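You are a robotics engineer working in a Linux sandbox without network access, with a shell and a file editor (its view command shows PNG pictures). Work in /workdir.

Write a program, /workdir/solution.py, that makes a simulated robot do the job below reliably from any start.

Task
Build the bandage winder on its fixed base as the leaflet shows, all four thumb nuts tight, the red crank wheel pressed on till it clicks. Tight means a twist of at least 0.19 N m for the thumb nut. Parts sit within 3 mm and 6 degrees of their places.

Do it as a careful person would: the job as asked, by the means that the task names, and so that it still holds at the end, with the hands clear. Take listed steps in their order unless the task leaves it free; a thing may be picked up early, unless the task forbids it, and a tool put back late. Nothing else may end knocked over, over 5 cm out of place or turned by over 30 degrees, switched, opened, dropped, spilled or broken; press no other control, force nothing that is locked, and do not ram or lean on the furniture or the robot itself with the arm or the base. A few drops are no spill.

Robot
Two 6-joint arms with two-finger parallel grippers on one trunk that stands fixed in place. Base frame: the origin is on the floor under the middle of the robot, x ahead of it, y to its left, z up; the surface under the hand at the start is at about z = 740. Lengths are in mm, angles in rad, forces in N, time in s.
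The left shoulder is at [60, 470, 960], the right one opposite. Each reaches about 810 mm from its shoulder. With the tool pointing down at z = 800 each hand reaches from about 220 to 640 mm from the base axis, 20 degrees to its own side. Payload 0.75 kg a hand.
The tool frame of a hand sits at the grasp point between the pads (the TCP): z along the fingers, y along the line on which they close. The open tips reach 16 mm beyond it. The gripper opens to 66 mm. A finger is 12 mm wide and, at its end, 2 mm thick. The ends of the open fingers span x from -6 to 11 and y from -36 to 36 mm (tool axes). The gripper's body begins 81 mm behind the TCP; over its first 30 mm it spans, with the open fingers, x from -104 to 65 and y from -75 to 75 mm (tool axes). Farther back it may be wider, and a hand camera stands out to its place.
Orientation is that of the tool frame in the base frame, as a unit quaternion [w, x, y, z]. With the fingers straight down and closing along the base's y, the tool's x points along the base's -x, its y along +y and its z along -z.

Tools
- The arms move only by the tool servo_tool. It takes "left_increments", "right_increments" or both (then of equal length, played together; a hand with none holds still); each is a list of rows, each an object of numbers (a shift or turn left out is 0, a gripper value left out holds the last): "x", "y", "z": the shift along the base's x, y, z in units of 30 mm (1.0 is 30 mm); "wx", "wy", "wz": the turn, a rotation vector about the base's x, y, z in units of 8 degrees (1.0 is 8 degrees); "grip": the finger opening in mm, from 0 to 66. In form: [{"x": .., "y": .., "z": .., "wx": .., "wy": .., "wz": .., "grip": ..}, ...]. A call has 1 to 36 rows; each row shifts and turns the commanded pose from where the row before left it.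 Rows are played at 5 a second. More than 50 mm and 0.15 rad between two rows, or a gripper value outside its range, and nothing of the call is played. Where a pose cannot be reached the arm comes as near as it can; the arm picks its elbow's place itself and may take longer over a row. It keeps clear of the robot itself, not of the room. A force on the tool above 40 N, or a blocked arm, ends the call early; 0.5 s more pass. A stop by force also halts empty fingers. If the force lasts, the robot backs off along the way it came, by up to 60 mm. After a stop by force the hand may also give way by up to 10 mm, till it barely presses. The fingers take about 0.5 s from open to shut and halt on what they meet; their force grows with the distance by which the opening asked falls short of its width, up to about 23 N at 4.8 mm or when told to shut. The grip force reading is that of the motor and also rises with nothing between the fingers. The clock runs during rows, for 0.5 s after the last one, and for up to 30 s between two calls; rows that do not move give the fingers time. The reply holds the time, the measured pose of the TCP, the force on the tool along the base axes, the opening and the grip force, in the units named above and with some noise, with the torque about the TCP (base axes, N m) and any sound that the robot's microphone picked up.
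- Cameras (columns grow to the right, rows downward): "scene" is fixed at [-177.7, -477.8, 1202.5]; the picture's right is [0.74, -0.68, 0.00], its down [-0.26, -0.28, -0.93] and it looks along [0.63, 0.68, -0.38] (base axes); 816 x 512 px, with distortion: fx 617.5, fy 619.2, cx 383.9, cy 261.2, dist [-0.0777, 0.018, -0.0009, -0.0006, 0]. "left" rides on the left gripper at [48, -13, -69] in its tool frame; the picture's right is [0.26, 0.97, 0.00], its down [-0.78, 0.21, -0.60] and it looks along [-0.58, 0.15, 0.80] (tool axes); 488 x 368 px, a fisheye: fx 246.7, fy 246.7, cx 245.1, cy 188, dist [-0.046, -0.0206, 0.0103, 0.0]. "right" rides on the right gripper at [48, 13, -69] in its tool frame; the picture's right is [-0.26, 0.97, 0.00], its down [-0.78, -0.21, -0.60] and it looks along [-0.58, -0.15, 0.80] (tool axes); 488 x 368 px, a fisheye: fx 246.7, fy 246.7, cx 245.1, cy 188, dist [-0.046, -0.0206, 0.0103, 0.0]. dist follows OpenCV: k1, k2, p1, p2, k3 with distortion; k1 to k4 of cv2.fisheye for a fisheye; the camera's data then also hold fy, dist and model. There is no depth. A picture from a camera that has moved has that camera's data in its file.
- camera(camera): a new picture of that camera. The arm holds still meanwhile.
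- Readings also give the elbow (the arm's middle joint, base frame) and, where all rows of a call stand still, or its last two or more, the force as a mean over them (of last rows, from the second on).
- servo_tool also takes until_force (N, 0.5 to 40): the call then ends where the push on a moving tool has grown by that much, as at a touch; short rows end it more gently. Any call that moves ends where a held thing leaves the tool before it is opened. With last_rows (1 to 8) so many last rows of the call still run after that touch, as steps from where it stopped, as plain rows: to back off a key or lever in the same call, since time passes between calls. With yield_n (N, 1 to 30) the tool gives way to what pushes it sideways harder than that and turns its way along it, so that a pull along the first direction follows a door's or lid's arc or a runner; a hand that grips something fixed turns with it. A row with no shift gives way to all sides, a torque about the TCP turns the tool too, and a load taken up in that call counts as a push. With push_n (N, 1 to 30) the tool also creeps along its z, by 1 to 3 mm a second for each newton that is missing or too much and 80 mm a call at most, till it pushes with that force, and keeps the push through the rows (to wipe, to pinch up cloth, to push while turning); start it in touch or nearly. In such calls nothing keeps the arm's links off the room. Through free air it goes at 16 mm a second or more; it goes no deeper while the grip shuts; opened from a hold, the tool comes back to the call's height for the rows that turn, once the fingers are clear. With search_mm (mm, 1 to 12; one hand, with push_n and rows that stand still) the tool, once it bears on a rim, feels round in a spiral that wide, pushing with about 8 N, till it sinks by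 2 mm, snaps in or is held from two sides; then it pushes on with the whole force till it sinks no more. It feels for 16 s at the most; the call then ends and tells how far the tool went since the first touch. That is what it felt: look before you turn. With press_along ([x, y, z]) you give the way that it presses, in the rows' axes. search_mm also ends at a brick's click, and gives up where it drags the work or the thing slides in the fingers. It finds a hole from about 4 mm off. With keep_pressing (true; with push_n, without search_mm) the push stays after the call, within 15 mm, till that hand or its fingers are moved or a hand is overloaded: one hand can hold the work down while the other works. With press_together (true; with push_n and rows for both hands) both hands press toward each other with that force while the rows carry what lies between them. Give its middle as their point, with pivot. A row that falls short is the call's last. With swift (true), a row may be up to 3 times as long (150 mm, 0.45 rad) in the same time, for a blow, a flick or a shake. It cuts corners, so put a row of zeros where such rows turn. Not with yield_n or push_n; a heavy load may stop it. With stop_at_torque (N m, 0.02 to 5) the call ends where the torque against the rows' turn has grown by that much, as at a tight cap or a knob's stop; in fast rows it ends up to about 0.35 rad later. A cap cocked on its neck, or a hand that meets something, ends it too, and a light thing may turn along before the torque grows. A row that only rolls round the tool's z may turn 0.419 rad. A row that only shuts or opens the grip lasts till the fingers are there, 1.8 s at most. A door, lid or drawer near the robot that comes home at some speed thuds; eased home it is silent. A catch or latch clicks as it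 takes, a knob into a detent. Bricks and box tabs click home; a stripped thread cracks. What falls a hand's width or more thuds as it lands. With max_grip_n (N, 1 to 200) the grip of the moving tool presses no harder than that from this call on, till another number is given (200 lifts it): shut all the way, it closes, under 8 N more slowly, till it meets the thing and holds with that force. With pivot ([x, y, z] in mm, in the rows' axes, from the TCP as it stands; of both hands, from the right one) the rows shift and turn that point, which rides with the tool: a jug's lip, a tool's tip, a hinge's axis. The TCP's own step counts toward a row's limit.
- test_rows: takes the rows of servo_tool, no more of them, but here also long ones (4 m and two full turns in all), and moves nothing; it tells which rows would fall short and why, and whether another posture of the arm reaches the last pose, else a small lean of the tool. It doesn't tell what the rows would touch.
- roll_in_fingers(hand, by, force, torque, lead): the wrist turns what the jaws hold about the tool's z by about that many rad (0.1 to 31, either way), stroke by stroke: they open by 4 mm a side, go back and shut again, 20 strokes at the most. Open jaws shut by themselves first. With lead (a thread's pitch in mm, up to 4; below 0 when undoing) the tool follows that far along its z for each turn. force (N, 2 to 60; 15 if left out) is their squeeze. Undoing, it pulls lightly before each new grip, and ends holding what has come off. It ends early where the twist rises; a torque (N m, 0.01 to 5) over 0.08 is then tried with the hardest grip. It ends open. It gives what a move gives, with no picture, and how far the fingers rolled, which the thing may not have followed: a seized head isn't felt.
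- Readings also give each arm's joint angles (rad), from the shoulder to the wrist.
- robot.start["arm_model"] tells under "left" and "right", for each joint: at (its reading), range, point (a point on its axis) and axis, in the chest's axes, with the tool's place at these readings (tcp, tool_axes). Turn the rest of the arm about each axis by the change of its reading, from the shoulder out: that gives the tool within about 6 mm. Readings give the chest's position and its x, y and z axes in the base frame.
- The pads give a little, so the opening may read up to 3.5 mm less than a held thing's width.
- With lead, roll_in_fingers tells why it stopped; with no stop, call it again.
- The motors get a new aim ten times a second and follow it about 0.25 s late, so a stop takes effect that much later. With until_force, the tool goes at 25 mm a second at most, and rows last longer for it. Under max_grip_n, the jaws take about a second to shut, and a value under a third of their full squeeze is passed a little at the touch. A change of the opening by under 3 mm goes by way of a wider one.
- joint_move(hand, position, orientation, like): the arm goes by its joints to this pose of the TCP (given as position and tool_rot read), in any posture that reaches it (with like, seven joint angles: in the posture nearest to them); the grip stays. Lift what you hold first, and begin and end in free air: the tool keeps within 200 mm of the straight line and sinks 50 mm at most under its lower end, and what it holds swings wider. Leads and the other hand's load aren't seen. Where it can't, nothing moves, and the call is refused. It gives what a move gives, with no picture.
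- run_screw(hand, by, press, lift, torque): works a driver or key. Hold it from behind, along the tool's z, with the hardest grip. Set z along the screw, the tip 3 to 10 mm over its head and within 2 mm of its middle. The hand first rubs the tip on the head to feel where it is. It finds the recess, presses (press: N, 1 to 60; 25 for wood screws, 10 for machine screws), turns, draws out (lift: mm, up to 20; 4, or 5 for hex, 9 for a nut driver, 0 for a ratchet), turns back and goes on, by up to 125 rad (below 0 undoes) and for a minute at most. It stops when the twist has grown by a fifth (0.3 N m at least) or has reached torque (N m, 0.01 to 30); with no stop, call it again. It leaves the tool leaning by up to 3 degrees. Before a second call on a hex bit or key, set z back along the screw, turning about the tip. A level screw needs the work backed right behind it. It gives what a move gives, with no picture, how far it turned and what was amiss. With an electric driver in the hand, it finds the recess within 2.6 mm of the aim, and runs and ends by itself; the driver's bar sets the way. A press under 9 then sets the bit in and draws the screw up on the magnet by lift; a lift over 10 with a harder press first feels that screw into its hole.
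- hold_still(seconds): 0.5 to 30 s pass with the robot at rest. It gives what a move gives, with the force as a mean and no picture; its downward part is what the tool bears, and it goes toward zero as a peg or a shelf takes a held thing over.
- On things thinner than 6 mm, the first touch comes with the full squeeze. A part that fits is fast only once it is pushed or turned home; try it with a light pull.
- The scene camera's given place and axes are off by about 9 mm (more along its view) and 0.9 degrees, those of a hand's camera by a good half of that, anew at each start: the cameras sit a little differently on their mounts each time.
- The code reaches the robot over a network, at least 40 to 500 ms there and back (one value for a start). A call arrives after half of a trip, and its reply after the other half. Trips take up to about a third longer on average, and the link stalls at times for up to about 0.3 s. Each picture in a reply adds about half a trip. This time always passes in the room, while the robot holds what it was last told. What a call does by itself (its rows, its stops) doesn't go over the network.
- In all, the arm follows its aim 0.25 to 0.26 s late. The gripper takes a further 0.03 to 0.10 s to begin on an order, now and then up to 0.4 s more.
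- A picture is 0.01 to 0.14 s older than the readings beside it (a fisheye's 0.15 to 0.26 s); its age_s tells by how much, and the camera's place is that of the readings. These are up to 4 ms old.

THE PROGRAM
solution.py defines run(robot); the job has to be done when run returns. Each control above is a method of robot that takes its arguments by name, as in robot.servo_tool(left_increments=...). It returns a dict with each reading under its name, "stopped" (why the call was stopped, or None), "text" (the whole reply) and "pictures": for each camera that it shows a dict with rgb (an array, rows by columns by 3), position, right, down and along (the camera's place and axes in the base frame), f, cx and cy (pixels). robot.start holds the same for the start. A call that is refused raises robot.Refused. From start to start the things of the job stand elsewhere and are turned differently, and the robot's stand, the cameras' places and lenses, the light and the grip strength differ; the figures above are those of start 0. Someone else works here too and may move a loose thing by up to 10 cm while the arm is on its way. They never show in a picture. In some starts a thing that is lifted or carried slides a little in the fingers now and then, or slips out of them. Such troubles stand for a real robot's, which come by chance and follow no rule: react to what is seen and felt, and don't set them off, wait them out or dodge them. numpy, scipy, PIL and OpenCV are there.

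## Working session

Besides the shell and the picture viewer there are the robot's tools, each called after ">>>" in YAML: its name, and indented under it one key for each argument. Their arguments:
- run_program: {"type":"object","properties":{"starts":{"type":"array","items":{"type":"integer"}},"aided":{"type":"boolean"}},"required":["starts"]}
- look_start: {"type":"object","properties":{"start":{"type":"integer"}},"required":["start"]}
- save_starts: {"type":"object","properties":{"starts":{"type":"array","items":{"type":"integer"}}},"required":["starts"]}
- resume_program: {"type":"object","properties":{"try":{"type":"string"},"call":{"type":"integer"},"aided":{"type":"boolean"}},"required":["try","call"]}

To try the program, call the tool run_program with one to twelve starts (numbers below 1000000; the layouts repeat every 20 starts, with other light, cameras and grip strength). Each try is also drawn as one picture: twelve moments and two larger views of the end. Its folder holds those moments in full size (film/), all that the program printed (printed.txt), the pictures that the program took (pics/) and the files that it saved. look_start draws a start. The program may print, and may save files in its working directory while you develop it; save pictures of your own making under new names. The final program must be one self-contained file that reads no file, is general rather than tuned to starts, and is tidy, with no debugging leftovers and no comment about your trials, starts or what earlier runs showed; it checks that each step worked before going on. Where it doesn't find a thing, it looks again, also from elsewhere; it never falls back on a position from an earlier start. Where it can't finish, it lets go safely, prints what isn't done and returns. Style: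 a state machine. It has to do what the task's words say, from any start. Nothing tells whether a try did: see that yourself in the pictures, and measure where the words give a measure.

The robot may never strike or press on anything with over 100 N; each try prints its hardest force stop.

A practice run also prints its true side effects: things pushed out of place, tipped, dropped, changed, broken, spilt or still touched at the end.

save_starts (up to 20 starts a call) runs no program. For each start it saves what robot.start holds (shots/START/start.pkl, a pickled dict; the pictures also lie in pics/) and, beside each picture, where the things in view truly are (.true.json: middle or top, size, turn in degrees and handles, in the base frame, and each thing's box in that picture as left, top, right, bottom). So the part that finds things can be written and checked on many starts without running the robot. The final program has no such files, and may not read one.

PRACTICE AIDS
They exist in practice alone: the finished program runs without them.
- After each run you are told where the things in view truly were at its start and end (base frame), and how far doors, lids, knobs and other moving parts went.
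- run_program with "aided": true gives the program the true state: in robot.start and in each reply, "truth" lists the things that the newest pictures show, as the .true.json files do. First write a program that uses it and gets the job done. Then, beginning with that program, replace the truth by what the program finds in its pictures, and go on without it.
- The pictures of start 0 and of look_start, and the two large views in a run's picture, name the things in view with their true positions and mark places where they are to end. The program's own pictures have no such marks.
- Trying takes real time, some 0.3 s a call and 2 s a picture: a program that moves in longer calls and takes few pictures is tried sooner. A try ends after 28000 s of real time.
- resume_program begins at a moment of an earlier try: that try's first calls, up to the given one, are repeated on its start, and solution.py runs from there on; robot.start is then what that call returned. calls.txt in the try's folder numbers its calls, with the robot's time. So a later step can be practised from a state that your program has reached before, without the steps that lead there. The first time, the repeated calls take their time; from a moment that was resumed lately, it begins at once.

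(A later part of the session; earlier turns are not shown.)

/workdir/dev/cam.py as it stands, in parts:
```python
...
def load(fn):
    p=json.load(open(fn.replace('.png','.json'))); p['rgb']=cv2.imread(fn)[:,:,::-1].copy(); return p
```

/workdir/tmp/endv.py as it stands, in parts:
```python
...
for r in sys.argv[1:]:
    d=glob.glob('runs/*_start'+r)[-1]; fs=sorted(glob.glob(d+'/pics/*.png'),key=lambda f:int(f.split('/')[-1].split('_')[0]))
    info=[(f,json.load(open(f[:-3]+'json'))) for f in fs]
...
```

View /workdir/tmp/a.png

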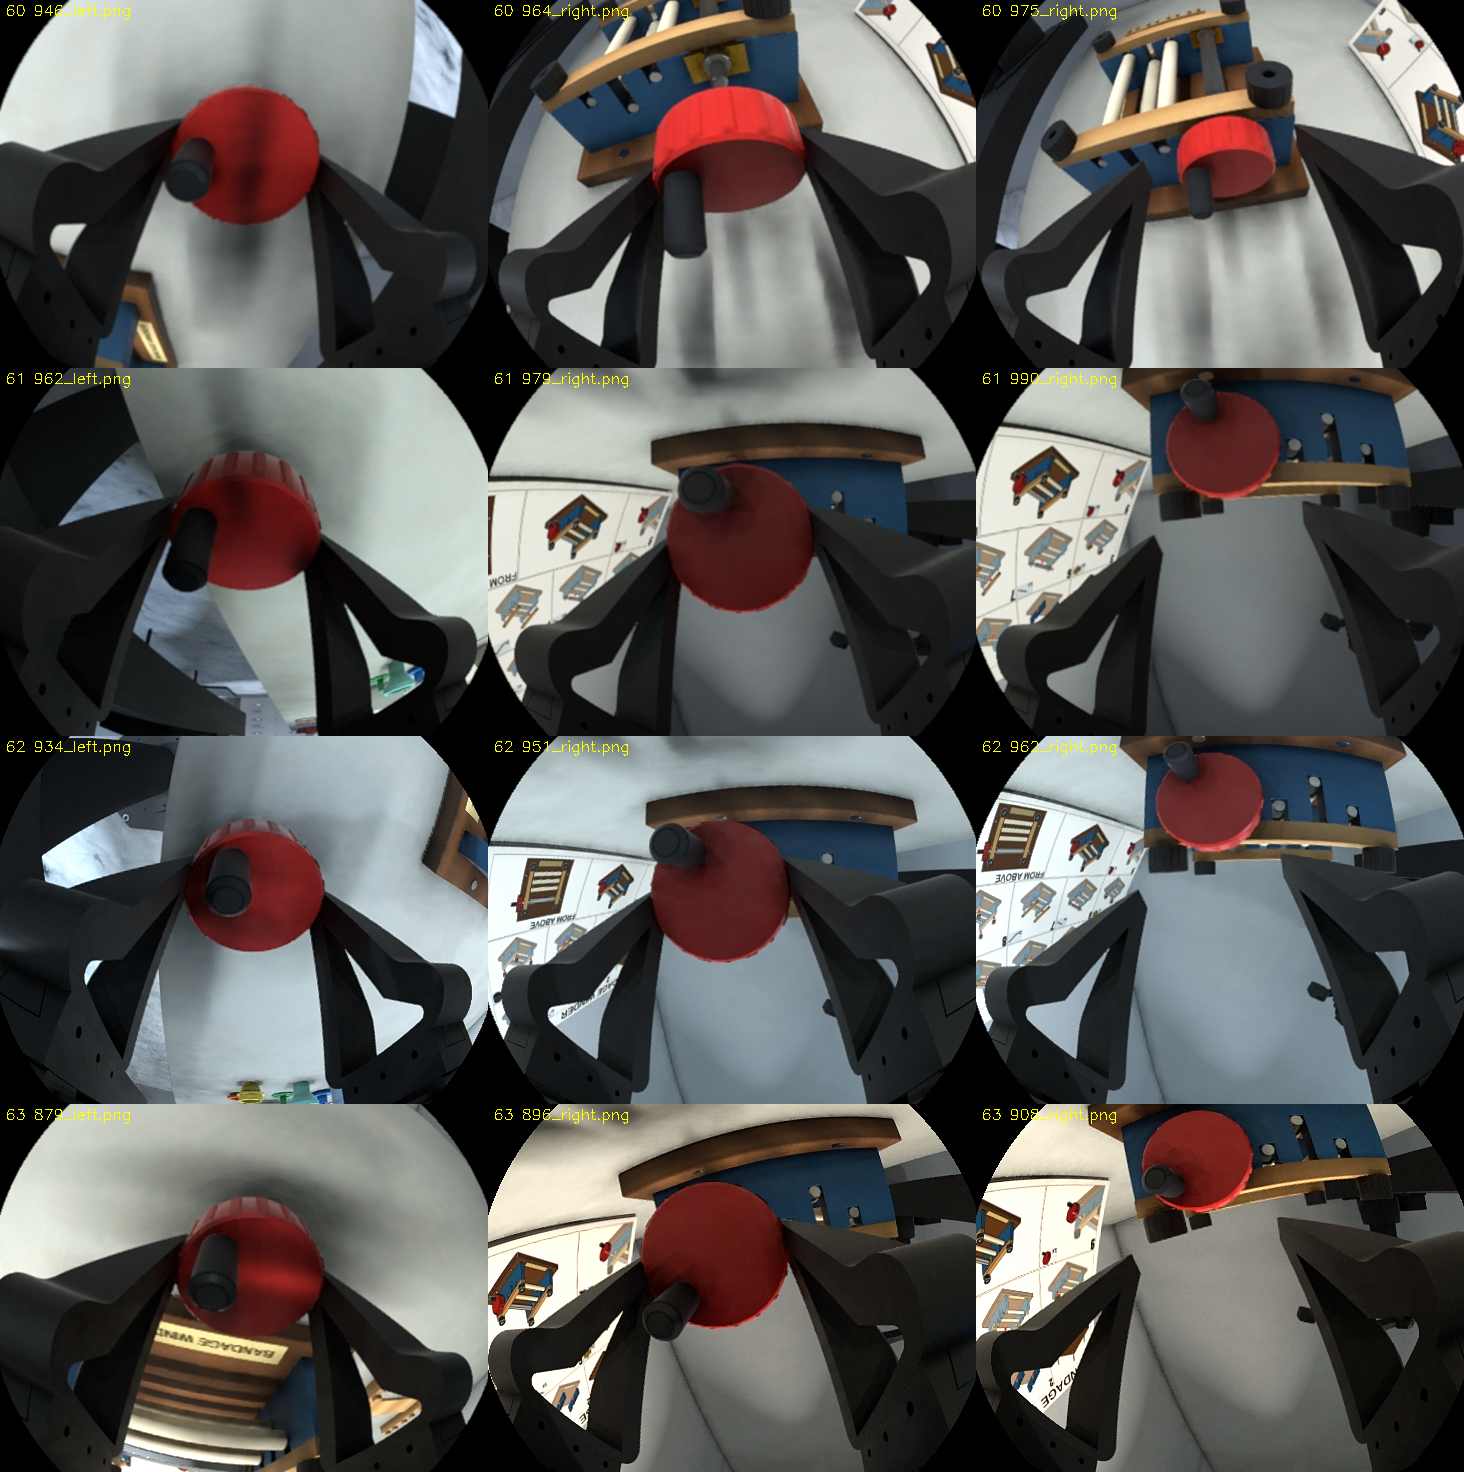

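>>> run_program:
  starts: [64,65,66,67,68,69]

```text
start 64: the program ran to its end; ended at 2349 s after 958 calls; force stops 0; side effects: none; picture: runs/027_start64/film.png
truly, at the start (base frame, mm): winder cheek middle [535.0, -59.0, 768.0], turned -104.0 degrees; brass bearing middle [369.0, 80.0, 750.0], turned 86.0 degrees; clamp bar middle [467.0, -142.0, 746.0], turned -97.0 degrees; winder cheek middle [636.0, -331.0, 768.0], turned -107.0 degrees; brass bearing middle [285.0, 116.0, 750.0], turned 141.0 degrees; clamp bar middle [320.0, -34.0, 746.0], turned -163.0 degrees; guide roller middle [494.0, 357.0, 760.0], turned -14.0 degrees; guide roller middle [532.0, 348.0, 760.0], turned -14.0 degrees; guide roller middle [571.0, 338.0, 760.0], turned -14.0 degrees; winder spindle middle [608.0, 319.0, 761.0], turned -14.0 degrees; thumb nut middle [313.0, -222.0, 748.0], turned -29.0 degrees; thumb nut middle [356.0, -375.0, 748.0], turned 43.0 degrees; thumb nut middle [405.0, -232.0, 748.0], turned -131.0 degrees; thumb nut middle [446.0, -337.0, 748.0], turned -23.0 degrees; crank wheel middle [318.0, 208.0, 762.0], turned 74.0 degrees; notched rest middle [553.0, 343.0, 751.0], turned -104.0 degrees
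truly, at the end (base frame, mm): winder cheek middle [490.0, 140.0, 786.0], turned -90.0 degrees; brass bearing middle [527.0, -1.0, 804.0], turned 90.0 degrees; clamp bar middle [491.0, 1.0, 820.0], turned -90.0 degrees; winder cheek middle [490.0, -1.0, 786.0], turned -90.0 degrees; brass bearing middle [528.0, 141.0, 804.0], turned -90.0 degrees; clamp bar middle [490.0, 139.0, 820.0], turned -90.0 degrees; guide roller middle [466.0, 69.0, 786.0], turned 180.0 degrees; guide roller middle [490.0, 68.0, 804.0], turned 0.0 degrees; guide roller middle [442.0, 68.0, 804.0], turned 180.0 degrees; winder spindle middle [527.0, 62.0, 807.0], turned 0.0 degrees; thumb nut middle [560.0, 0.0, 834.0], turned -89.0 degrees; thumb nut middle [420.0, 140.0, 834.0], turned 66.0 degrees; thumb nut middle [560.0, 140.0, 834.0], turned -61.0 degrees; thumb nut middle [420.0, 0.0, 834.0], turned -160.0 degrees; crank wheel middle [527.0, -39.0, 807.0], turned 180.0 degrees; solution cup middle [380.0, -435.0, 758.0], turned -90.0 degrees
The far right nut holds against 0.62 N m.
The far left nut holds against 0.64 N m.
The near right nut holds against 0.62 N m.
The near left nut holds against 0.61 N m.
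The winder is built.

start 65: the program ran to its end; ended at 2013 s after 941 calls; force stops 0; side effects: none; picture: runs/027_start65/film.png
truly, at the start (base frame, mm): winder cheek middle [519.0, 8.0, 768.0], turned 88.0 degrees; brass bearing middle [623.0, 250.0, 750.0], turned 14.0 degrees; clamp bar middle [517.0, -262.0, 746.0], turned -72.0 degrees; winder cheek middle [661.0, -158.0, 768.0], turned 95.0 degrees; brass bearing middle [295.0, 260.0, 750.0], turned 62.0 degrees; clamp bar middle [320.0, -240.0, 746.0], turned -152.0 degrees; guide roller middle [455.0, 370.0, 760.0], turned 2.0 degrees; guide roller middle [495.0, 371.0, 760.0], turned 2.0 degrees; guide roller middle [535.0, 372.0, 760.0], turned 2.0 degrees; winder spindle middle [576.0, 364.0, 761.0], turned 2.0 degrees; thumb nut middle [512.0, 260.0, 748.0], turned -63.0 degrees; thumb nut middle [399.0, -136.0, 748.0], turned 82.0 degrees; thumb nut middle [461.0, -147.0, 748.0], turned 75.0 degrees; thumb nut middle [497.0, -51.0, 748.0], turned -171.0 degrees; crank wheel middle [327.0, 80.0, 762.0], turned -61.0 degrees; notched rest middle [516.0, 372.0, 751.0], turned -88.0 degrees
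truly, at the end (base frame, mm): winder cheek middle [490.0, 50.0, 786.0], turned -90.0 degrees; clamp bar middle [490.0, 49.0, 820.0], turned -90.0 degrees; winder cheek middle [489.0, 190.0, 786.0], turned -90.0 degrees; brass bearing middle [527.0, 190.0, 804.0], turned 90.0 degrees; clamp bar middle [489.0, 189.0, 820.0], turned -90.0 degrees; guide roller middle [490.0, 119.0, 804.0], turned 0.0 degrees; guide roller middle [442.0, 120.0, 804.0], turned 0.0 degrees; guide roller middle [466.0, 120.0, 786.0], turned 0.0 degrees; winder spindle middle [527.0, 111.0, 807.0], turned 0.0 degrees; thumb nut middle [560.0, 50.0, 834.0], turned 14.0 degrees; thumb nut middle [560.0, 190.0, 834.0], turned -154.0 degrees; thumb nut middle [420.0, 190.0, 834.0], turned 177.0 degrees; thumb nut middle [420.0, 50.0, 834.0], turned -101.0 degrees; crank wheel middle [528.0, 11.0, 807.0], turned -180.0 degrees; solution cup middle [380.0, -385.0, 758.0], turned -90.0 degrees; tank seal middle [380.0, -480.0, 747.0], turned -90.0 degrees
The far right nut holds against 0.50 N m.
The far left nut holds against 0.40 N m.
The near right nut holds against 0.40 N m.
The near left nut holds against 0.40 N m.
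The winder is built.

start 66: the program ran to its end; ended at 2363 s after 996 calls; force stops 0; side effects: none; picture: runs/027_start66/film.png
truly, at the start (base frame, mm): winder cheek middle [387.0, -302.0, 768.0], turned -101.0 degrees; brass bearing middle [309.0, 202.0, 750.0], turned -175.0 degrees; clamp bar middle [569.0, -191.0, 746.0], turned -90.0 degrees; winder cheek middle [446.0, -46.0, 768.0], turned 111.0 degrees; brass bearing middle [617.0, 263.0, 750.0], turned -136.0 degrees; clamp bar middle [646.0, -50.0, 746.0], turned 157.0 degrees; guide roller middle [490.0, 387.0, 760.0], turned 17.0 degrees; guide roller middle [528.0, 399.0, 760.0], turned 17.0 degrees; guide roller middle [566.0, 411.0, 760.0], turned 17.0 degrees; winder spindle middle [607.0, 413.0, 761.0], turned 17.0 degrees; thumb nut middle [352.0, 103.0, 748.0], turned 95.0 degrees; thumb nut middle [519.0, -298.0, 748.0], turned -50.0 degrees; thumb nut middle [410.0, -129.0, 748.0], turned -162.0 degrees; thumb nut middle [323.0, -181.0, 748.0], turned 54.0 degrees; crank wheel middle [364.0, 424.0, 762.0], turned 95.0 degrees; solution cup middle [380.0, -385.0, 758.0], turned -90.0 degrees
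truly, at the end (base frame, mm): winder cheek middle [490.0, 190.0, 786.0], turned -90.0 degrees; brass bearing middle [527.0, 190.0, 804.0], turned -90.0 degrees; clamp bar middle [490.0, 190.0, 820.0], turned -90.0 degrees; winder cheek middle [490.0, 50.0, 786.0], turned -90.0 degrees; clamp bar middle [490.0, 50.0, 820.0], turned -90.0 degrees; guide roller middle [443.0, 120.0, 804.0], turned 0.0 degrees; guide roller middle [491.0, 120.0, 804.0], turned 0.0 degrees; winder spindle middle [528.0, 110.0, 807.0], turned 0.0 degrees; thumb nut middle [560.0, 50.0, 834.0], turned 66.0 degrees; thumb nut middle [420.0, 190.0, 834.0], turned -21.0 degrees; thumb nut middle [560.0, 190.0, 834.0], turned -72.0 degrees; thumb nut middle [420.0, 50.0, 834.0], turned 13.0 degrees; crank wheel middle [529.0, 10.0, 807.0], turned -180.0 degrees; solution cup middle [380.0, -385.0, 758.0], turned -90.0 degrees; tank seal middle [380.0, -480.0, 747.0], turned -90.0 degrees; round face mask middle [475.0, -385.0, 767.0], turned 90.0 degrees
Trouble in pick: the cheek is not where it was.
Trouble in search: no cheek was found.
Trouble in pick: the cheek is not where it was.
Trouble in search: no cheek was found.
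The far right nut holds against 0.57 N m.
The far left nut holds against 0.62 N m.
The near right nut holds against 0.53 N m.
The near left nut holds against 0.53 N m.
The winder is built.

start 67: the program ran to its end; ended at 2001 s after 917 calls; force stops 0; side effects: none; picture: runs/027_start67/film.png
truly, at the start (base frame, mm): winder cheek middle [446.0, -76.0, 768.0], turned -96.0 degrees; brass bearing middle [288.0, 113.0, 750.0], turned 103.0 degrees; clamp bar middle [589.0, -2.0, 746.0], turned 95.0 degrees; winder cheek middle [597.0, -126.0, 768.0], turned -90.0 degrees; brass bearing middle [654.0, 206.0, 750.0], turned -123.0 degrees; clamp bar middle [456.0, -247.0, 746.0], turned 123.0 degrees; guide roller middle [494.0, 415.0, 760.0], turned -22.0 degrees; guide roller middle [532.0, 400.0, 760.0], turned -22.0 degrees; guide roller middle [569.0, 385.0, 760.0], turned -22.0 degrees; winder spindle middle [602.0, 361.0, 761.0], turned -22.0 degrees; thumb nut middle [642.0, 146.0, 748.0], turned 177.0 degrees; thumb nut middle [352.0, 93.0, 748.0], turned 176.0 degrees; thumb nut middle [285.0, -78.0, 748.0], turned 120.0 degrees; thumb nut middle [425.0, -147.0, 748.0], turned 74.0 degrees; crank wheel middle [309.0, 284.0, 762.0], turned 171.0 degrees; solution cup middle [380.0, -385.0, 758.0], turned -90.0 degrees
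truly, at the end (base frame, mm): winder cheek middle [490.0, 190.0, 786.0], turned -90.0 degrees; winder cheek middle [490.0, 49.0, 786.0], turned -90.0 degrees; clamp bar middle [490.0, 50.0, 820.0], turned -90.0 degrees; guide roller middle [490.0, 120.0, 804.0], turned 0.0 degrees; winder spindle middle [527.0, 109.0, 807.0], turned 1.0 degrees; thumb nut middle [560.0, 50.0, 834.0], turned 143.0 degrees; crank wheel middle [528.0, 9.0, 807.0], turned 1.0 degrees; solution cup middle [380.0, -385.0, 758.0], turned -90.0 degrees; tank seal middle [380.0, -480.0, 747.0], turned -90.0 degrees; round face mask middle [475.0, -385.0, 767.0], turned 90.0 degrees; splash guard middle [475.0, -480.0, 756.0], turned -90.0 degrees; mist chamber middle [570.0, -385.0, 777.0], turned 90.0 degrees; notched rest middle [550.0, 392.0, 751.0], turned -112.0 degrees; nebuliser unit middle [490.0, -670.0, 786.0], turned -90.0 degrees; chamber lid middle [570.0, -480.0, 757.0], turned 90.0 degrees
The far right nut holds against 0.65 N m.
The far left nut holds against 0.63 N m.
The near right nut holds against 0.58 N m.
The near left nut holds against 0.66 N m.
The winder is built.

start 68: the program ran to its end; ended at 1616 s after 675 calls; force stops 0; side effects: none; picture: runs/027_start68/film.png
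truly, at the start (base frame, mm): winder cheek middle [509.0, -87.0, 768.0], turned -76.0 degrees; brass bearing middle [345.0, 300.0, 750.0], turned 17.0 degrees; clamp bar middle [687.0, 126.0, 746.0], turned 3.0 degrees; winder cheek middle [604.0, -161.0, 768.0], turned -104.0 degrees; brass bearing middle [464.0, 459.0, 750.0], turned 91.0 degrees; clamp bar middle [569.0, -325.0, 746.0], turned -115.0 degrees; guide roller middle [440.0, 350.0, 760.0], turned -8.0 degrees; guide roller middle [480.0, 345.0, 760.0], turned -8.0 degrees; guide roller middle [519.0, 339.0, 760.0], turned -8.0 degrees; winder spindle middle [557.0, 324.0, 761.0], turned -8.0 degrees; thumb nut middle [359.0, 96.0, 748.0], turned 105.0 degrees; thumb nut middle [356.0, 253.0, 748.0], turned 178.0 degrees; thumb nut middle [363.0, -23.0, 748.0], turned -13.0 degrees; thumb nut middle [415.0, -239.0, 748.0], turned -64.0 degrees; crank wheel middle [662.0, 264.0, 762.0], turned -123.0 degrees; notched rest middle [500.0, 342.0, 751.0], turned -98.0 degrees
truly, at the end (base frame, mm): winder cheek middle [541.0, 140.0, 786.0], turned -90.0 degrees; brass bearing middle [578.0, 139.0, 804.0], turned -90.0 degrees; clamp bar middle [711.0, 202.0, 758.0], turned 36.0 degrees; winder cheek middle [541.0, 1.0, 786.0], turned -90.0 degrees; brass bearing middle [578.0, 0.0, 804.0], turned 90.0 degrees; clamp bar middle [540.0, 140.0, 820.0], turned 90.0 degrees; guide roller middle [516.0, 69.0, 786.0], turned 0.0 degrees; guide roller middle [492.0, 69.0, 804.0], turned 0.0 degrees; guide roller middle [540.0, 69.0, 804.0], turned 0.0 degrees; winder spindle middle [578.0, 60.0, 807.0], turned -180.0 degrees; thumb nut middle [359.0, 96.0, 748.0], turned 105.0 degrees; thumb nut middle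 [356.0, 253.0, 748.0], turned 178.0 degrees; thumb nut middle [363.0, -23.0, 748.0], turned -13.0 degrees; thumb nut middle [415.0, -239.0, 748.0], turned -64.0 degrees; crank wheel middle [662.0, 264.0, 762.0], turned -123.0 degrees; solution cup middle [430.0, -435.0, 758.0], turned -90.0 degrees
Trouble in stop_over: the left arm stopped in row 12 (left hand): the held thing left the tool; the commanded pose is now the measured one.
Trouble in stop_over: the left arm stopped in row 1 (left hand): the held thing left the tool; the commanded pose is now the measured one.
Trouble in stop_over: the left arm stopped in row 12 (left hand): the held thing left the tool; the commanded pose is now the measured one.
Trouble in search: no bar was found.
Trouble in pick: the bar is not where it was.
Trouble in search: no bar was found.
Trouble in search: no bar was found.
Trouble in search: no bar was found.
Trouble in search: no bar was found.
Trouble in search: no bar was found.
Trouble in search: no bar was found.
Trouble in search: no bar was found.
Trouble in search: no bar was found.
Trouble in search: no bar was found.
Not done: right clamp bar, far right nut, far left nut, near right nut, near left nut, crank wheel.

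start 69: the program ran to its end; ended at 1880 s after 869 calls; force stops 0; side effects: none; picture: runs/027_start69/film.png
truly, at the start (base frame, mm): winder cheek middle [506.0, -96.0, 768.0], turned -106.0 degrees; brass bearing middle [359.0, 8.0, 750.0], turned -20.0 degrees; clamp bar middle [327.0, -143.0, 746.0], turned -166.0 degrees; winder cheek middle [580.0, -180.0, 768.0], turned -75.0 degrees; brass bearing middle [318.0, 450.0, 750.0], turned 149.0 degrees; clamp bar middle [442.0, -320.0, 746.0], turned 48.0 degrees; guide roller middle [321.0, 309.0, 760.0], turned 7.0 degrees; guide roller middle [361.0, 314.0, 760.0], turned 7.0 degrees; guide roller middle [401.0, 319.0, 760.0], turned 7.0 degrees; winder spindle middle [442.0, 314.0, 761.0], turned 7.0 degrees; thumb nut middle [372.0, 191.0, 748.0], turned 163.0 degrees; thumb nut middle [302.0, -6.0, 748.0], turned -73.0 degrees; thumb nut middle [318.0, -300.0, 748.0], turned 26.0 degrees; thumb nut middle [431.0, -176.0, 748.0], turned -153.0 degrees; crank wheel middle [399.0, 458.0, 762.0], turned -100.0 degrees; notched rest middle [381.0, 316.0, 751.0], turned -83.0 degrees
truly, at the end (base frame, mm): winder cheek middle [490.0, 0.0, 786.0], turned -90.0 degrees; clamp bar middle [490.0, 139.0, 820.0], turned -90.0 degrees; winder cheek middle [490.0, 140.0, 786.0], turned -90.0 degrees; clamp bar middle [490.0, -1.0, 820.0], turned 90.0 degrees; guide roller middle [490.0, 70.0, 804.0], turned 0.0 degrees; guide roller middle [442.0, 68.0, 804.0], turned 0.0 degrees; thumb nut middle [420.0, 140.0, 834.0], turned -76.0 degrees; thumb nut middle [420.0, 0.0, 834.0], turned 4.0 degrees; crank wheel middle [526.0, -39.0, 807.0], turned 179.0 degrees; solution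 cup middle [380.0, -435.0, 758.0], turned -90.0 degrees; tank seal middle [380.0, -530.0, 747.0], turned -90.0 degrees; notched rest middle [381.0, 317.0, 751.0], turned -83.0 degrees; round face mask middle [475.0, -435.0, 767.0], turned 90.0 degrees; splash guard middle [475.0, -530.0, 756.0], turned -90.0 degrees; mist chamber middle [570.0, -435.0, 777.0], turned 90.0 degrees; chamber lid middle [570.0, -530.0, 757.0], turned 90.0 degrees
The far right nut holds against 0.56 N m.
The far left nut holds against 0.75 N m.
Trouble in pick: the nut is not where it was.
The near right nut holds against 0.71 N m.
The near left nut holds against 0.62 N m.
The winder is built.
```

View /workdir/runs/027_start68/film.png

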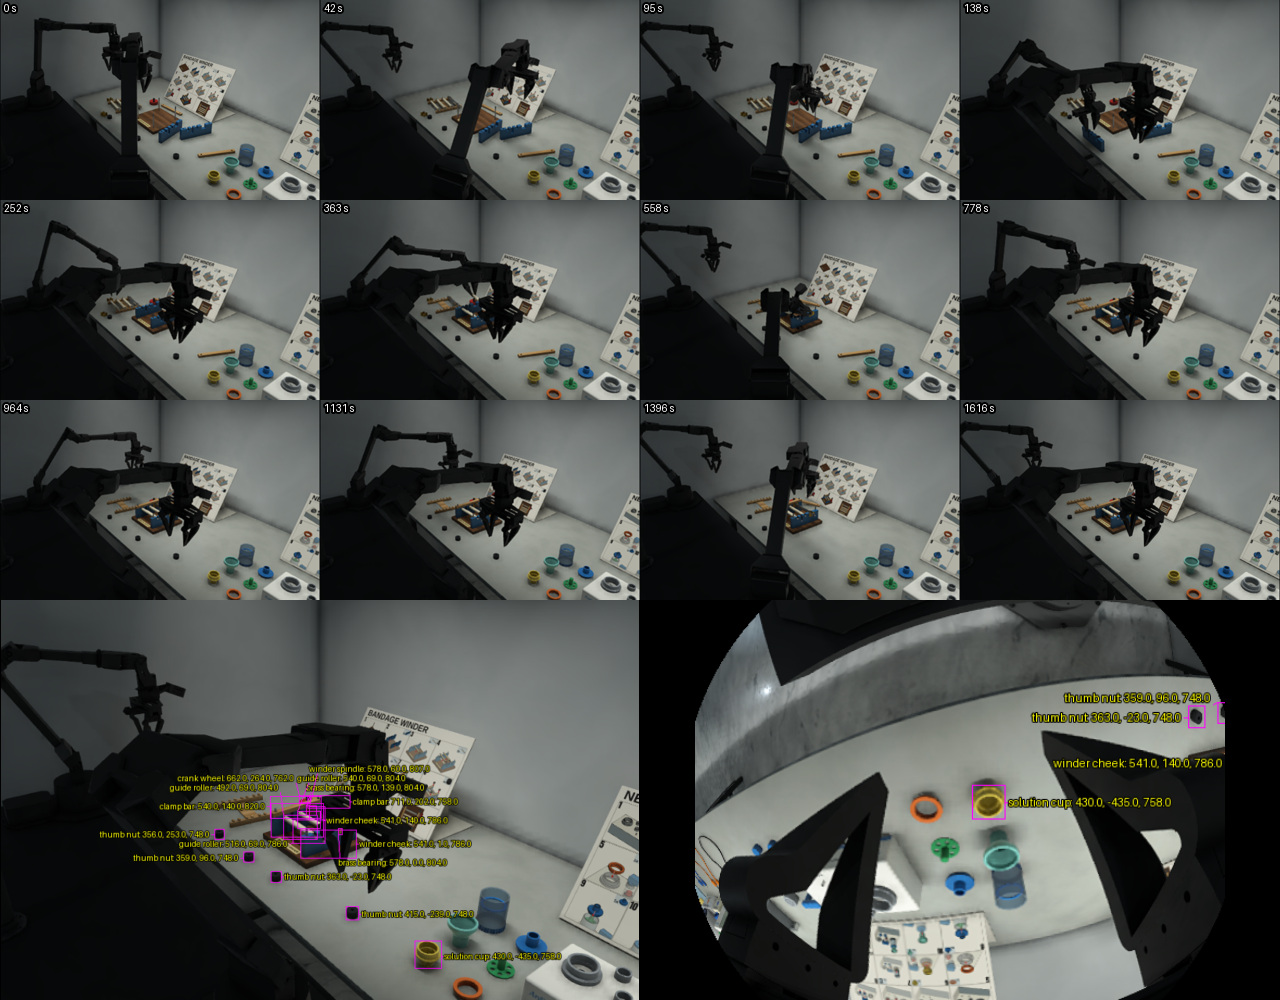

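```bash
cd /workdir; cp solution.py bak/solution_027_9of10.py; cat > tmp/pl.py <<'E'
import sys,glob,json
d=glob.glob('runs/*_start'+sys.argv[1])[-1]; a,b=map(int,sys.argv[2:4])
fs=sorted(glob.glob(d+'/pics/*.json'),key=lambda f:int(f.split('/')[-1].split('_')[0]))
for f in fs:
    n=int(f.split('/')[-1].split('_')[0])
    if a<=n<=b and 'true' not in f: j=json.load(open(f)); print(f.split('/')[-1][:-5],[round(x) for x in j['position']],[round(x,2) for x in j['along']])
E
cat > tmp/pv.py <<'E'
import sys,glob,numpy as np,cv2
d=glob.glob('runs/*_start'+sys.argv[1])[-1]; tiles=[]; cols=3; sc=1
for n in sys.argv[2:]:
    if '=' in n: exec(n); continue
    f=glob.glob(d+'/pics/%03d_*.png'%int(n))[0]; im=cv2.imread(f); im=np.clip(im*(200/np.percentile(im,90)),0,255).astype(np.uint8)
    im=cv2.resize(im,None,fx=sc,fy=sc); cv2.putText(im,f.split('/')[-1],(5,15),0,0.5,(0,255,255),1); tiles.append(im)
while len(tiles)%cols: tiles.append(tiles[0]*0)
cv2.imwrite('tmp/a.png',np.vstack([np.hstack(tiles[i:i+cols]) for i in range(0,len(tiles),cols)]))
E
python tmp/pl.py 68 0 110; sed -n 20,80p runs/027_start68/calls.txt | cut -c1-120 | paste - - - 
```

```text
000_left [324, 183, 1096] [0.57, 0.16, -0.81]
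000_scene [-193, -934, 1404] [0.52, 0.75, -0.41]
000_right [300, -55, 1094] [0.57, -0.16, -0.81]
004_left [254, 85, 1075] [0.59, 0.05, -0.8]
007_left [370, 168, 1090] [0.61, -0.01, -0.79]
010_left [496, 326, 1061] [0.6, 0.15, -0.79]
012_left [376, 357, 1105] [0.6, 0.15, -0.79]
015_left [249, 362, 1115] [0.58, 0.19, -0.79]
019_right [249, -26, 1076] [0.59, 0.05, -0.8]
021_right [386, -117, 1088] [0.57, 0.12, -0.81]
024_right [486, -227, 1071] [0.6, 0.02, -0.8]
026_right [378, -268, 1107] [0.57, -0.09, -0.82]
029_right [242, -246, 1120] [0.56, -0.09, -0.83]
034_left [659, 194, 908] [0.05, 0.16, -0.99]
036_left [667, 186, 871] [0.06, 0.16, -0.99]
049_left [651, 181, 1046] [0.07, 0.2, -0.98]
055_right [522, -104, 940] [-0.46, 0.12, -0.88]
057_right [527, -103, 893] [-0.47, 0.12, -0.88]
066_right [309, -59, 894] [0.11, 0.48, -0.87]
072_right [309, -58, 917] [0.14, 0.48, -0.87]
076_left [311, 34, 924] [0.16, -0.72, -0.68]
079_left [312, 30, 875] [0.16, -0.72, -0.68]
086_left [468, 123, 971] [0.72, 0.13, -0.68]
088_left [469, 124, 959] [0.72, 0.14, -0.68]
092_left [468, 124, 939] [0.72, 0.14, -0.68]
095_left [468, 124, 926] [0.72, 0.14, -0.68]
100_left [469, 124, 870] [0.72, 0.15, -0.68]
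104_left [466, 122, 921] [0.72, 0.16, -0.68]
108_right [486, -127, 882] [0.87, -0.39, -0.3]
110_right [501, -131, 839] [0.87, -0.38, -0.3]
20 45.1 s camera	21 48.0 s servo_tool	22 48.1 s camera
23 53.1 s servo_tool	24 60.6 s servo_tool	25 60.7 s camera
26 63.3 s servo_tool	27 63.4 s camera	28 65.5 s servo_tool
29 67.2 s servo_tool	30 68.2 s servo_tool	31 69.6 s servo_tool
32 70.7 s servo_tool	33 72.9 s servo_tool	34 75.9 s servo_tool
35 77.0 s servo_tool	36 79.4 s servo_tool	37 79.4 s camera
38 86.8 s servo_tool	39 94.8 s servo_tool	40 97.0 s servo_tool
41 97.0 s camera	42 99.5 s servo_tool	43 99.5 s camera
44 101.3 s servo_tool	45 103.3 s servo_tool	46 104.4 s servo_tool
47 106.7 s servo_tool	48 114.7 s servo_tool	49 114.7 s camera
50 116.9 s servo_tool	51 118.5 s servo_tool	52 119.6 s servo_tool
53 122.0 s servo_tool	54 122.0 s camera	55 129.4 s servo_tool
56 136.0 s servo_tool	57 136.0 s camera	58 138.5 s servo_tool
59 138.5 s camera	60 140.5 s servo_tool	61 142.0 s servo_tool
62 143.2 s servo_tool	63 145.3 s servo_tool	64 151.3 s servo_tool
65 151.4 s camera	66 153.4 s servo_tool	67 153.4 s camera
68 155.3 s servo_tool	69 156.5 s servo_tool	70 158.8 s servo_tool
71 158.9 s camera	72 167.3 s servo_tool	73 167.4 s camera
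74 169.7 s servo_tool	75 171.6 s servo_tool	76 173.6 s servo_tool
77 174.9 s servo_tool	78 175.0 s camera	79 177.3 s servo_tool
80 179.9 s servo_tool		
```

```bash
cd /workdir && python tmp/pl.py 68 290 480 | paste - - ; python - <<'E'
import glob
print(len(glob.glob('/workdir/runs/027_start68/pics/*.png')))
E
```

```text
290_right [482, 6, 861] [0.97, -0.14, -0.21]	293_right [479, 6, 839] [0.98, -0.15, -0.14]
295_right [477, 6, 821] [0.99, -0.16, -0.04]	299_right [479, 7, 814] [0.99, -0.17, -0.02]
302_right [456, 7, 856] [0.99, -0.16, -0.03]	305_left [569, 343, 917] [-0.11, 0.15, -0.98]
307_left [568, 332, 874] [-0.11, 0.15, -0.98]	314_left [556, 59, 942] [0.08, 0.12, -0.99]
316_left [565, 62, 919] [0.08, 0.12, -0.99]	319_left [567, 61, 901] [0.08, 0.13, -0.99]
321_left [569, 60, 898] [0.09, 0.12, -0.99]	324_left [567, 70, 948] [0.1, 0.11, -0.99]
329_right [507, -323, 904] [-0.06, 0.26, -0.96]	331_right [518, -328, 861] [-0.06, 0.26, -0.96]
338_right [346, -115, 870] [-0.16, -0.09, -0.98]	343_right [346, -125, 892] [-0.16, -0.09, -0.98]
347_left [334, -71, 908] [-0.13, 0.23, -0.96]	349_left [332, -81, 863] [-0.1, 0.25, -0.96]
356_left [552, 148, 957] [-0.23, -0.17, -0.96]	358_left [553, 148, 946] [-0.24, -0.16, -0.96]
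363_left [552, 149, 928] [-0.25, -0.16, -0.96]	365_left [552, 148, 915] [-0.24, -0.16, -0.96]
367_left [551, 148, 913] [-0.23, -0.15, -0.96]	370_left [542, 147, 963] [-0.22, -0.16, -0.96]
373_left [572, 176, 930] [0.92, -0.11, -0.38]	375_left [572, 178, 929] [0.92, -0.1, -0.38]
377_left [588, 224, 929] [0.87, -0.32, -0.38]	380_left [516, 354, 1020] [0.6, 0.15, -0.79]
382_left [383, 195, 1052] [0.61, -0.01, -0.79]	385_right [405, -92, 1049] [0.57, 0.12, -0.81]
388_left [397, 384, 1060] [0.6, 0.14, -0.79]	391_right [506, -205, 1027] [0.59, 0.02, -0.8]
395_left [272, 109, 1030] [0.6, 0.03, -0.8]	398_right [275, 0, 1039] [0.55, 0.11, -0.83]
400_right [396, -243, 1064] [0.57, -0.09, -0.82]	403_left [269, 390, 1070] [0.58, 0.19, -0.79]
406_right [262, -220, 1075] [0.55, -0.1, -0.83]	409_right [263, -221, 1116] [0.56, -0.09, -0.83]
412_left [533, 180, 930] [0.91, 0.13, -0.39]	415_left [596, 275, 862] [0.91, -0.3, -0.28]
418_left [585, 280, 897] [0.91, -0.31, -0.28]	421_left [689, 241, 1000] [-0.14, -0.05, -0.99]
424_left [659, 192, 997] [-0.07, -0.16, -0.98]	426_left [589, 307, 928] [0.76, -0.53, -0.39]
428_left [518, 356, 1022] [0.6, 0.14, -0.78]	431_left [381, 194, 1050] [0.61, -0.01, -0.79]
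433_left [397, 382, 1061] [0.6, 0.14, -0.79]	436_right [405, -91, 1048] [0.57, 0.12, -0.81]
439_left [272, 111, 1031] [0.61, 0.03, -0.8]	442_right [271, -1, 1038] [0.56, 0.11, -0.82]
444_right [504, -207, 1024] [0.59, 0.02, -0.81]	448_left [266, 389, 1071] [0.59, 0.19, -0.79]
451_right [395, -244, 1066] [0.57, -0.09, -0.82]	453_right [265, -219, 1077] [0.55, -0.1, -0.83]
456_right [264, -220, 1119] [0.55, -0.09, -0.83]	459_left [662, 296, 1002] [-0.14, -0.05, -0.99]
462_left [632, 230, 997] [-0.03, -0.19, -0.98]	464_left [561, 363, 927] [0.76, -0.52, -0.39]
467_left [517, 304, 1021] [0.6, 0.14, -0.79]	469_left [396, 336, 1059] [0.6, 0.14, -0.79]
471_left [383, 143, 1051] [0.61, -0.02, -0.79]	473_left [268, 336, 1073] [0.58, 0.19, -0.79]
475_left [273, 61, 1030] [0.61, 0.03, -0.8]	478_right [403, -142, 1047] [0.58, 0.11, -0.81]
480_right [275, -48, 1035] [0.56, 0.11, -0.82]	
243
```

```bash
cd /workdir && python tmp/pv.py 68 34 36 49 373 377 415 421 424 426
```

```text
(no output)
```

View /workdir/tmp/a.png

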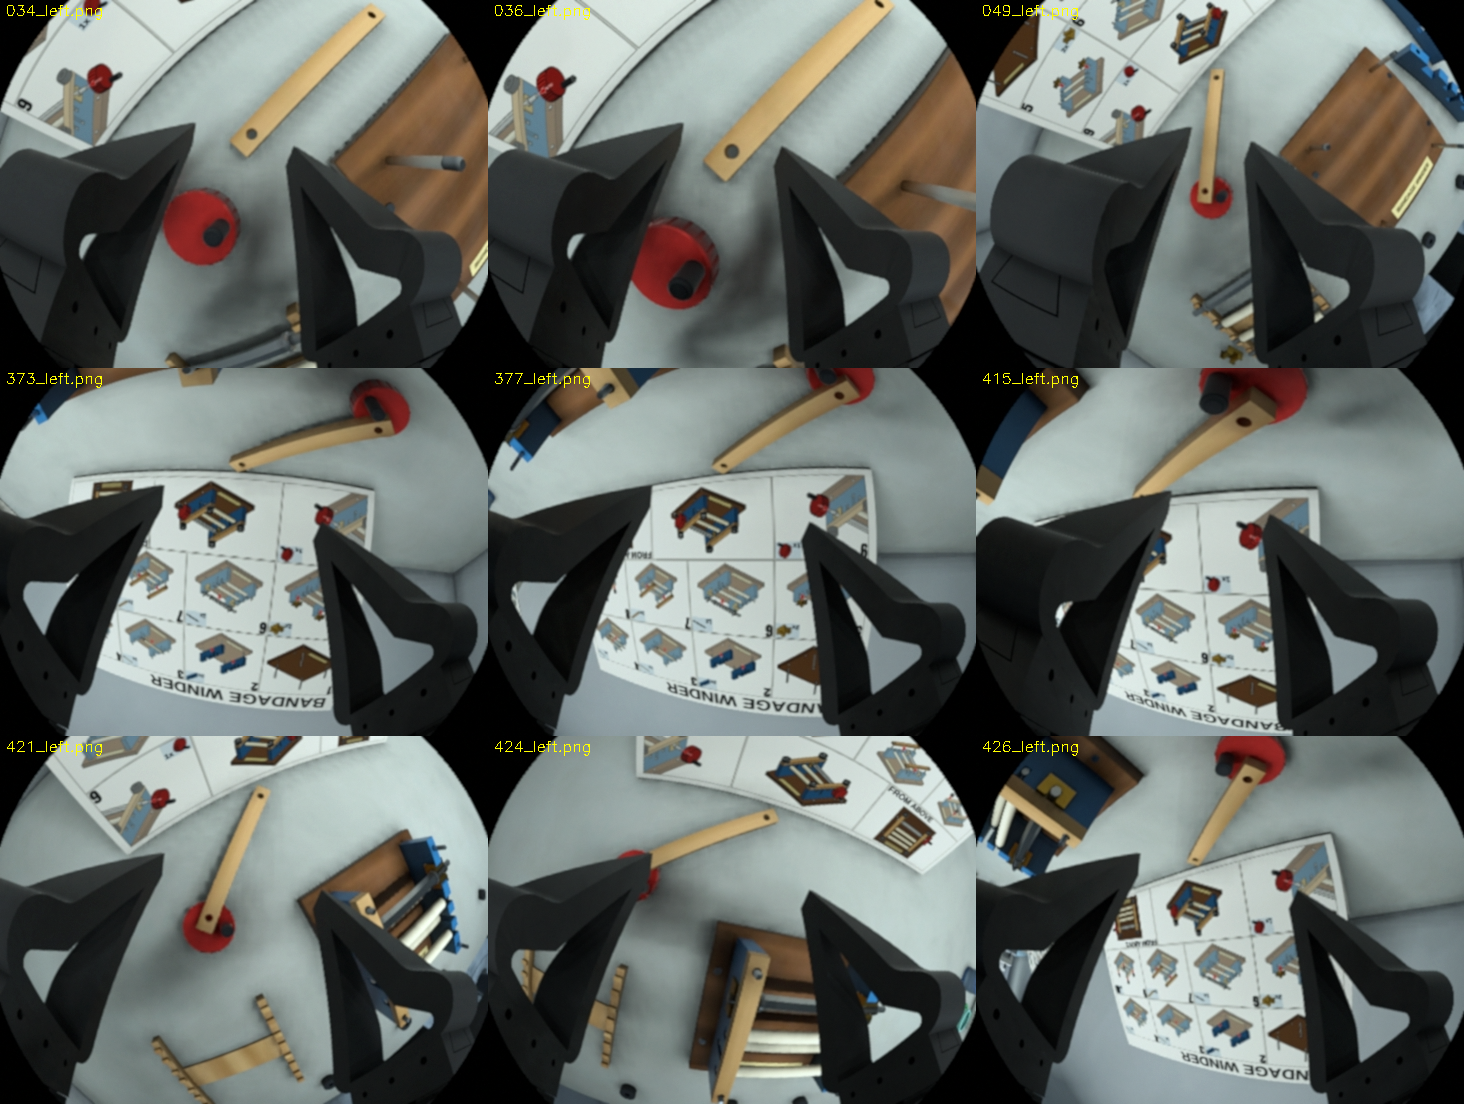

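```bash
cd /workdir && python tmp/pl.py 66 0 190 | paste - - 
```

```text
000_left [267, 149, 1141] [0.57, 0.16, -0.81]	000_scene [-193, -521, 1272] [0.64, 0.64, -0.43]
000_right [287, -100, 1062] [0.57, -0.16, -0.8]	004_left [250, 85, 1076] [0.59, 0.05, -0.81]
007_left [360, 167, 1098] [0.58, -0.02, -0.82]	010_left [491, 327, 1068] [0.57, 0.11, -0.82]
012_left [368, 356, 1107] [0.57, 0.11, -0.82]	015_left [241, 360, 1120] [0.55, 0.16, -0.82]
019_right [252, -23, 1078] [0.59, 0.05, -0.8]	021_right [378, -110, 1085] [0.62, 0.02, -0.79]
024_right [480, -222, 1064] [0.61, -0.08, -0.78]	026_right [371, -264, 1104] [0.59, -0.19, -0.79]
029_right [242, -245, 1115] [0.6, -0.18, -0.78]	033_right [476, -43, 932] [-0.57, -0.07, -0.82]
037_right [476, -43, 972] [-0.57, -0.07, -0.82]	041_right [274, -260, 909] [0.78, -0.32, -0.54]
044_right [281, -260, 864] [0.78, -0.3, -0.54]	052_right [273, -21, 866] [0.17, 0.81, -0.56]
058_right [274, -27, 891] [0.17, 0.81, -0.55]	062_left [302, 21, 932] [-0.16, 0.58, -0.8]
065_left [304, 22, 888] [-0.16, 0.57, -0.8]	072_left [433, 180, 984] [0.56, 0.12, -0.82]
075_left [433, 180, 968] [0.56, 0.12, -0.82]	080_left [434, 180, 955] [0.56, 0.11, -0.82]
083_left [433, 181, 939] [0.57, 0.12, -0.82]	089_left [434, 181, 881] [0.57, 0.12, -0.81]
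092_left [433, 181, 931] [0.57, 0.11, -0.81]	096_right [509, -378, 998] [0.59, -0.19, -0.79]
099_right [564, -459, 999] [0.18, 0.54, -0.82]	101_right [631, -438, 999] [-0.4, 0.4, -0.83]
104_right [392, -240, 1061] [0.6, -0.18, -0.78]	106_right [499, -196, 1020] [0.62, -0.08, -0.78]
108_right [263, -220, 1071] [0.6, -0.18, -0.78]	111_right [398, -85, 1041] [0.62, 0.02, -0.78]
113_right [268, 6, 1030] [0.62, 0.03, -0.78]	117_left [272, 111, 1036] [0.57, 0.02, -0.82]
119_left [380, 195, 1055] [0.58, -0.04, -0.81]	122_left [512, 351, 1025] [0.57, 0.11, -0.81]
124_left [394, 380, 1065] [0.57, 0.11, -0.82]	126_left [265, 385, 1076] [0.55, 0.16, -0.82]
129_left [265, 385, 1115] [0.55, 0.16, -0.82]	133_right [354, -86, 996] [0.55, 0.28, -0.79]
137_right [474, -42, 934] [-0.57, -0.06, -0.82]	140_right [475, -43, 974] [-0.57, -0.06, -0.82]
143_right [391, -99, 997] [0.33, 0.5, -0.8]	145_right [420, -48, 1008] [-0.32, 0.16, -0.93]
150_left [415, 91, 973] [0.11, -0.78, -0.62]	154_right [268, 4, 1031] [0.63, 0.04, -0.78]
156_right [399, -85, 1040] [0.62, 0.03, -0.78]	159_left [271, 111, 1036] [0.57, 0.03, -0.82]
163_right [261, -218, 1070] [0.59, -0.18, -0.78]	165_right [391, -240, 1061] [0.6, -0.18, -0.78]
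167_right [500, -196, 1021] [0.61, -0.09, -0.79]	171_left [382, 196, 1056] [0.57, -0.04, -0.82]
173_left [394, 381, 1064] [0.57, 0.11, -0.82]	175_left [512, 352, 1025] [0.57, 0.11, -0.81]
177_left [264, 385, 1074] [0.55, 0.16, -0.82]	181_left [265, 385, 1113] [0.55, 0.16, -0.82]
184_right [456, -128, 999] [-0.12, 0.57, -0.81]	186_right [475, -41, 934] [-0.56, -0.07, -0.82]
189_right [474, -42, 889] [-0.56, -0.06, -0.83]	
```

>>> save_starts:
  starts: [66,68]

```text
shots/66: start.pkl, pics/000_scene.true.json, pics/000_right.true.json, pics/000_left.true.json
shots/68: start.pkl, pics/000_scene.true.json, pics/000_right.true.json, pics/000_left.true.json
```

```bash
cd /workdir && python tmp/pv.py 66 19 33 37 113 133 137 143 184 186
```

```text
(no output)
```

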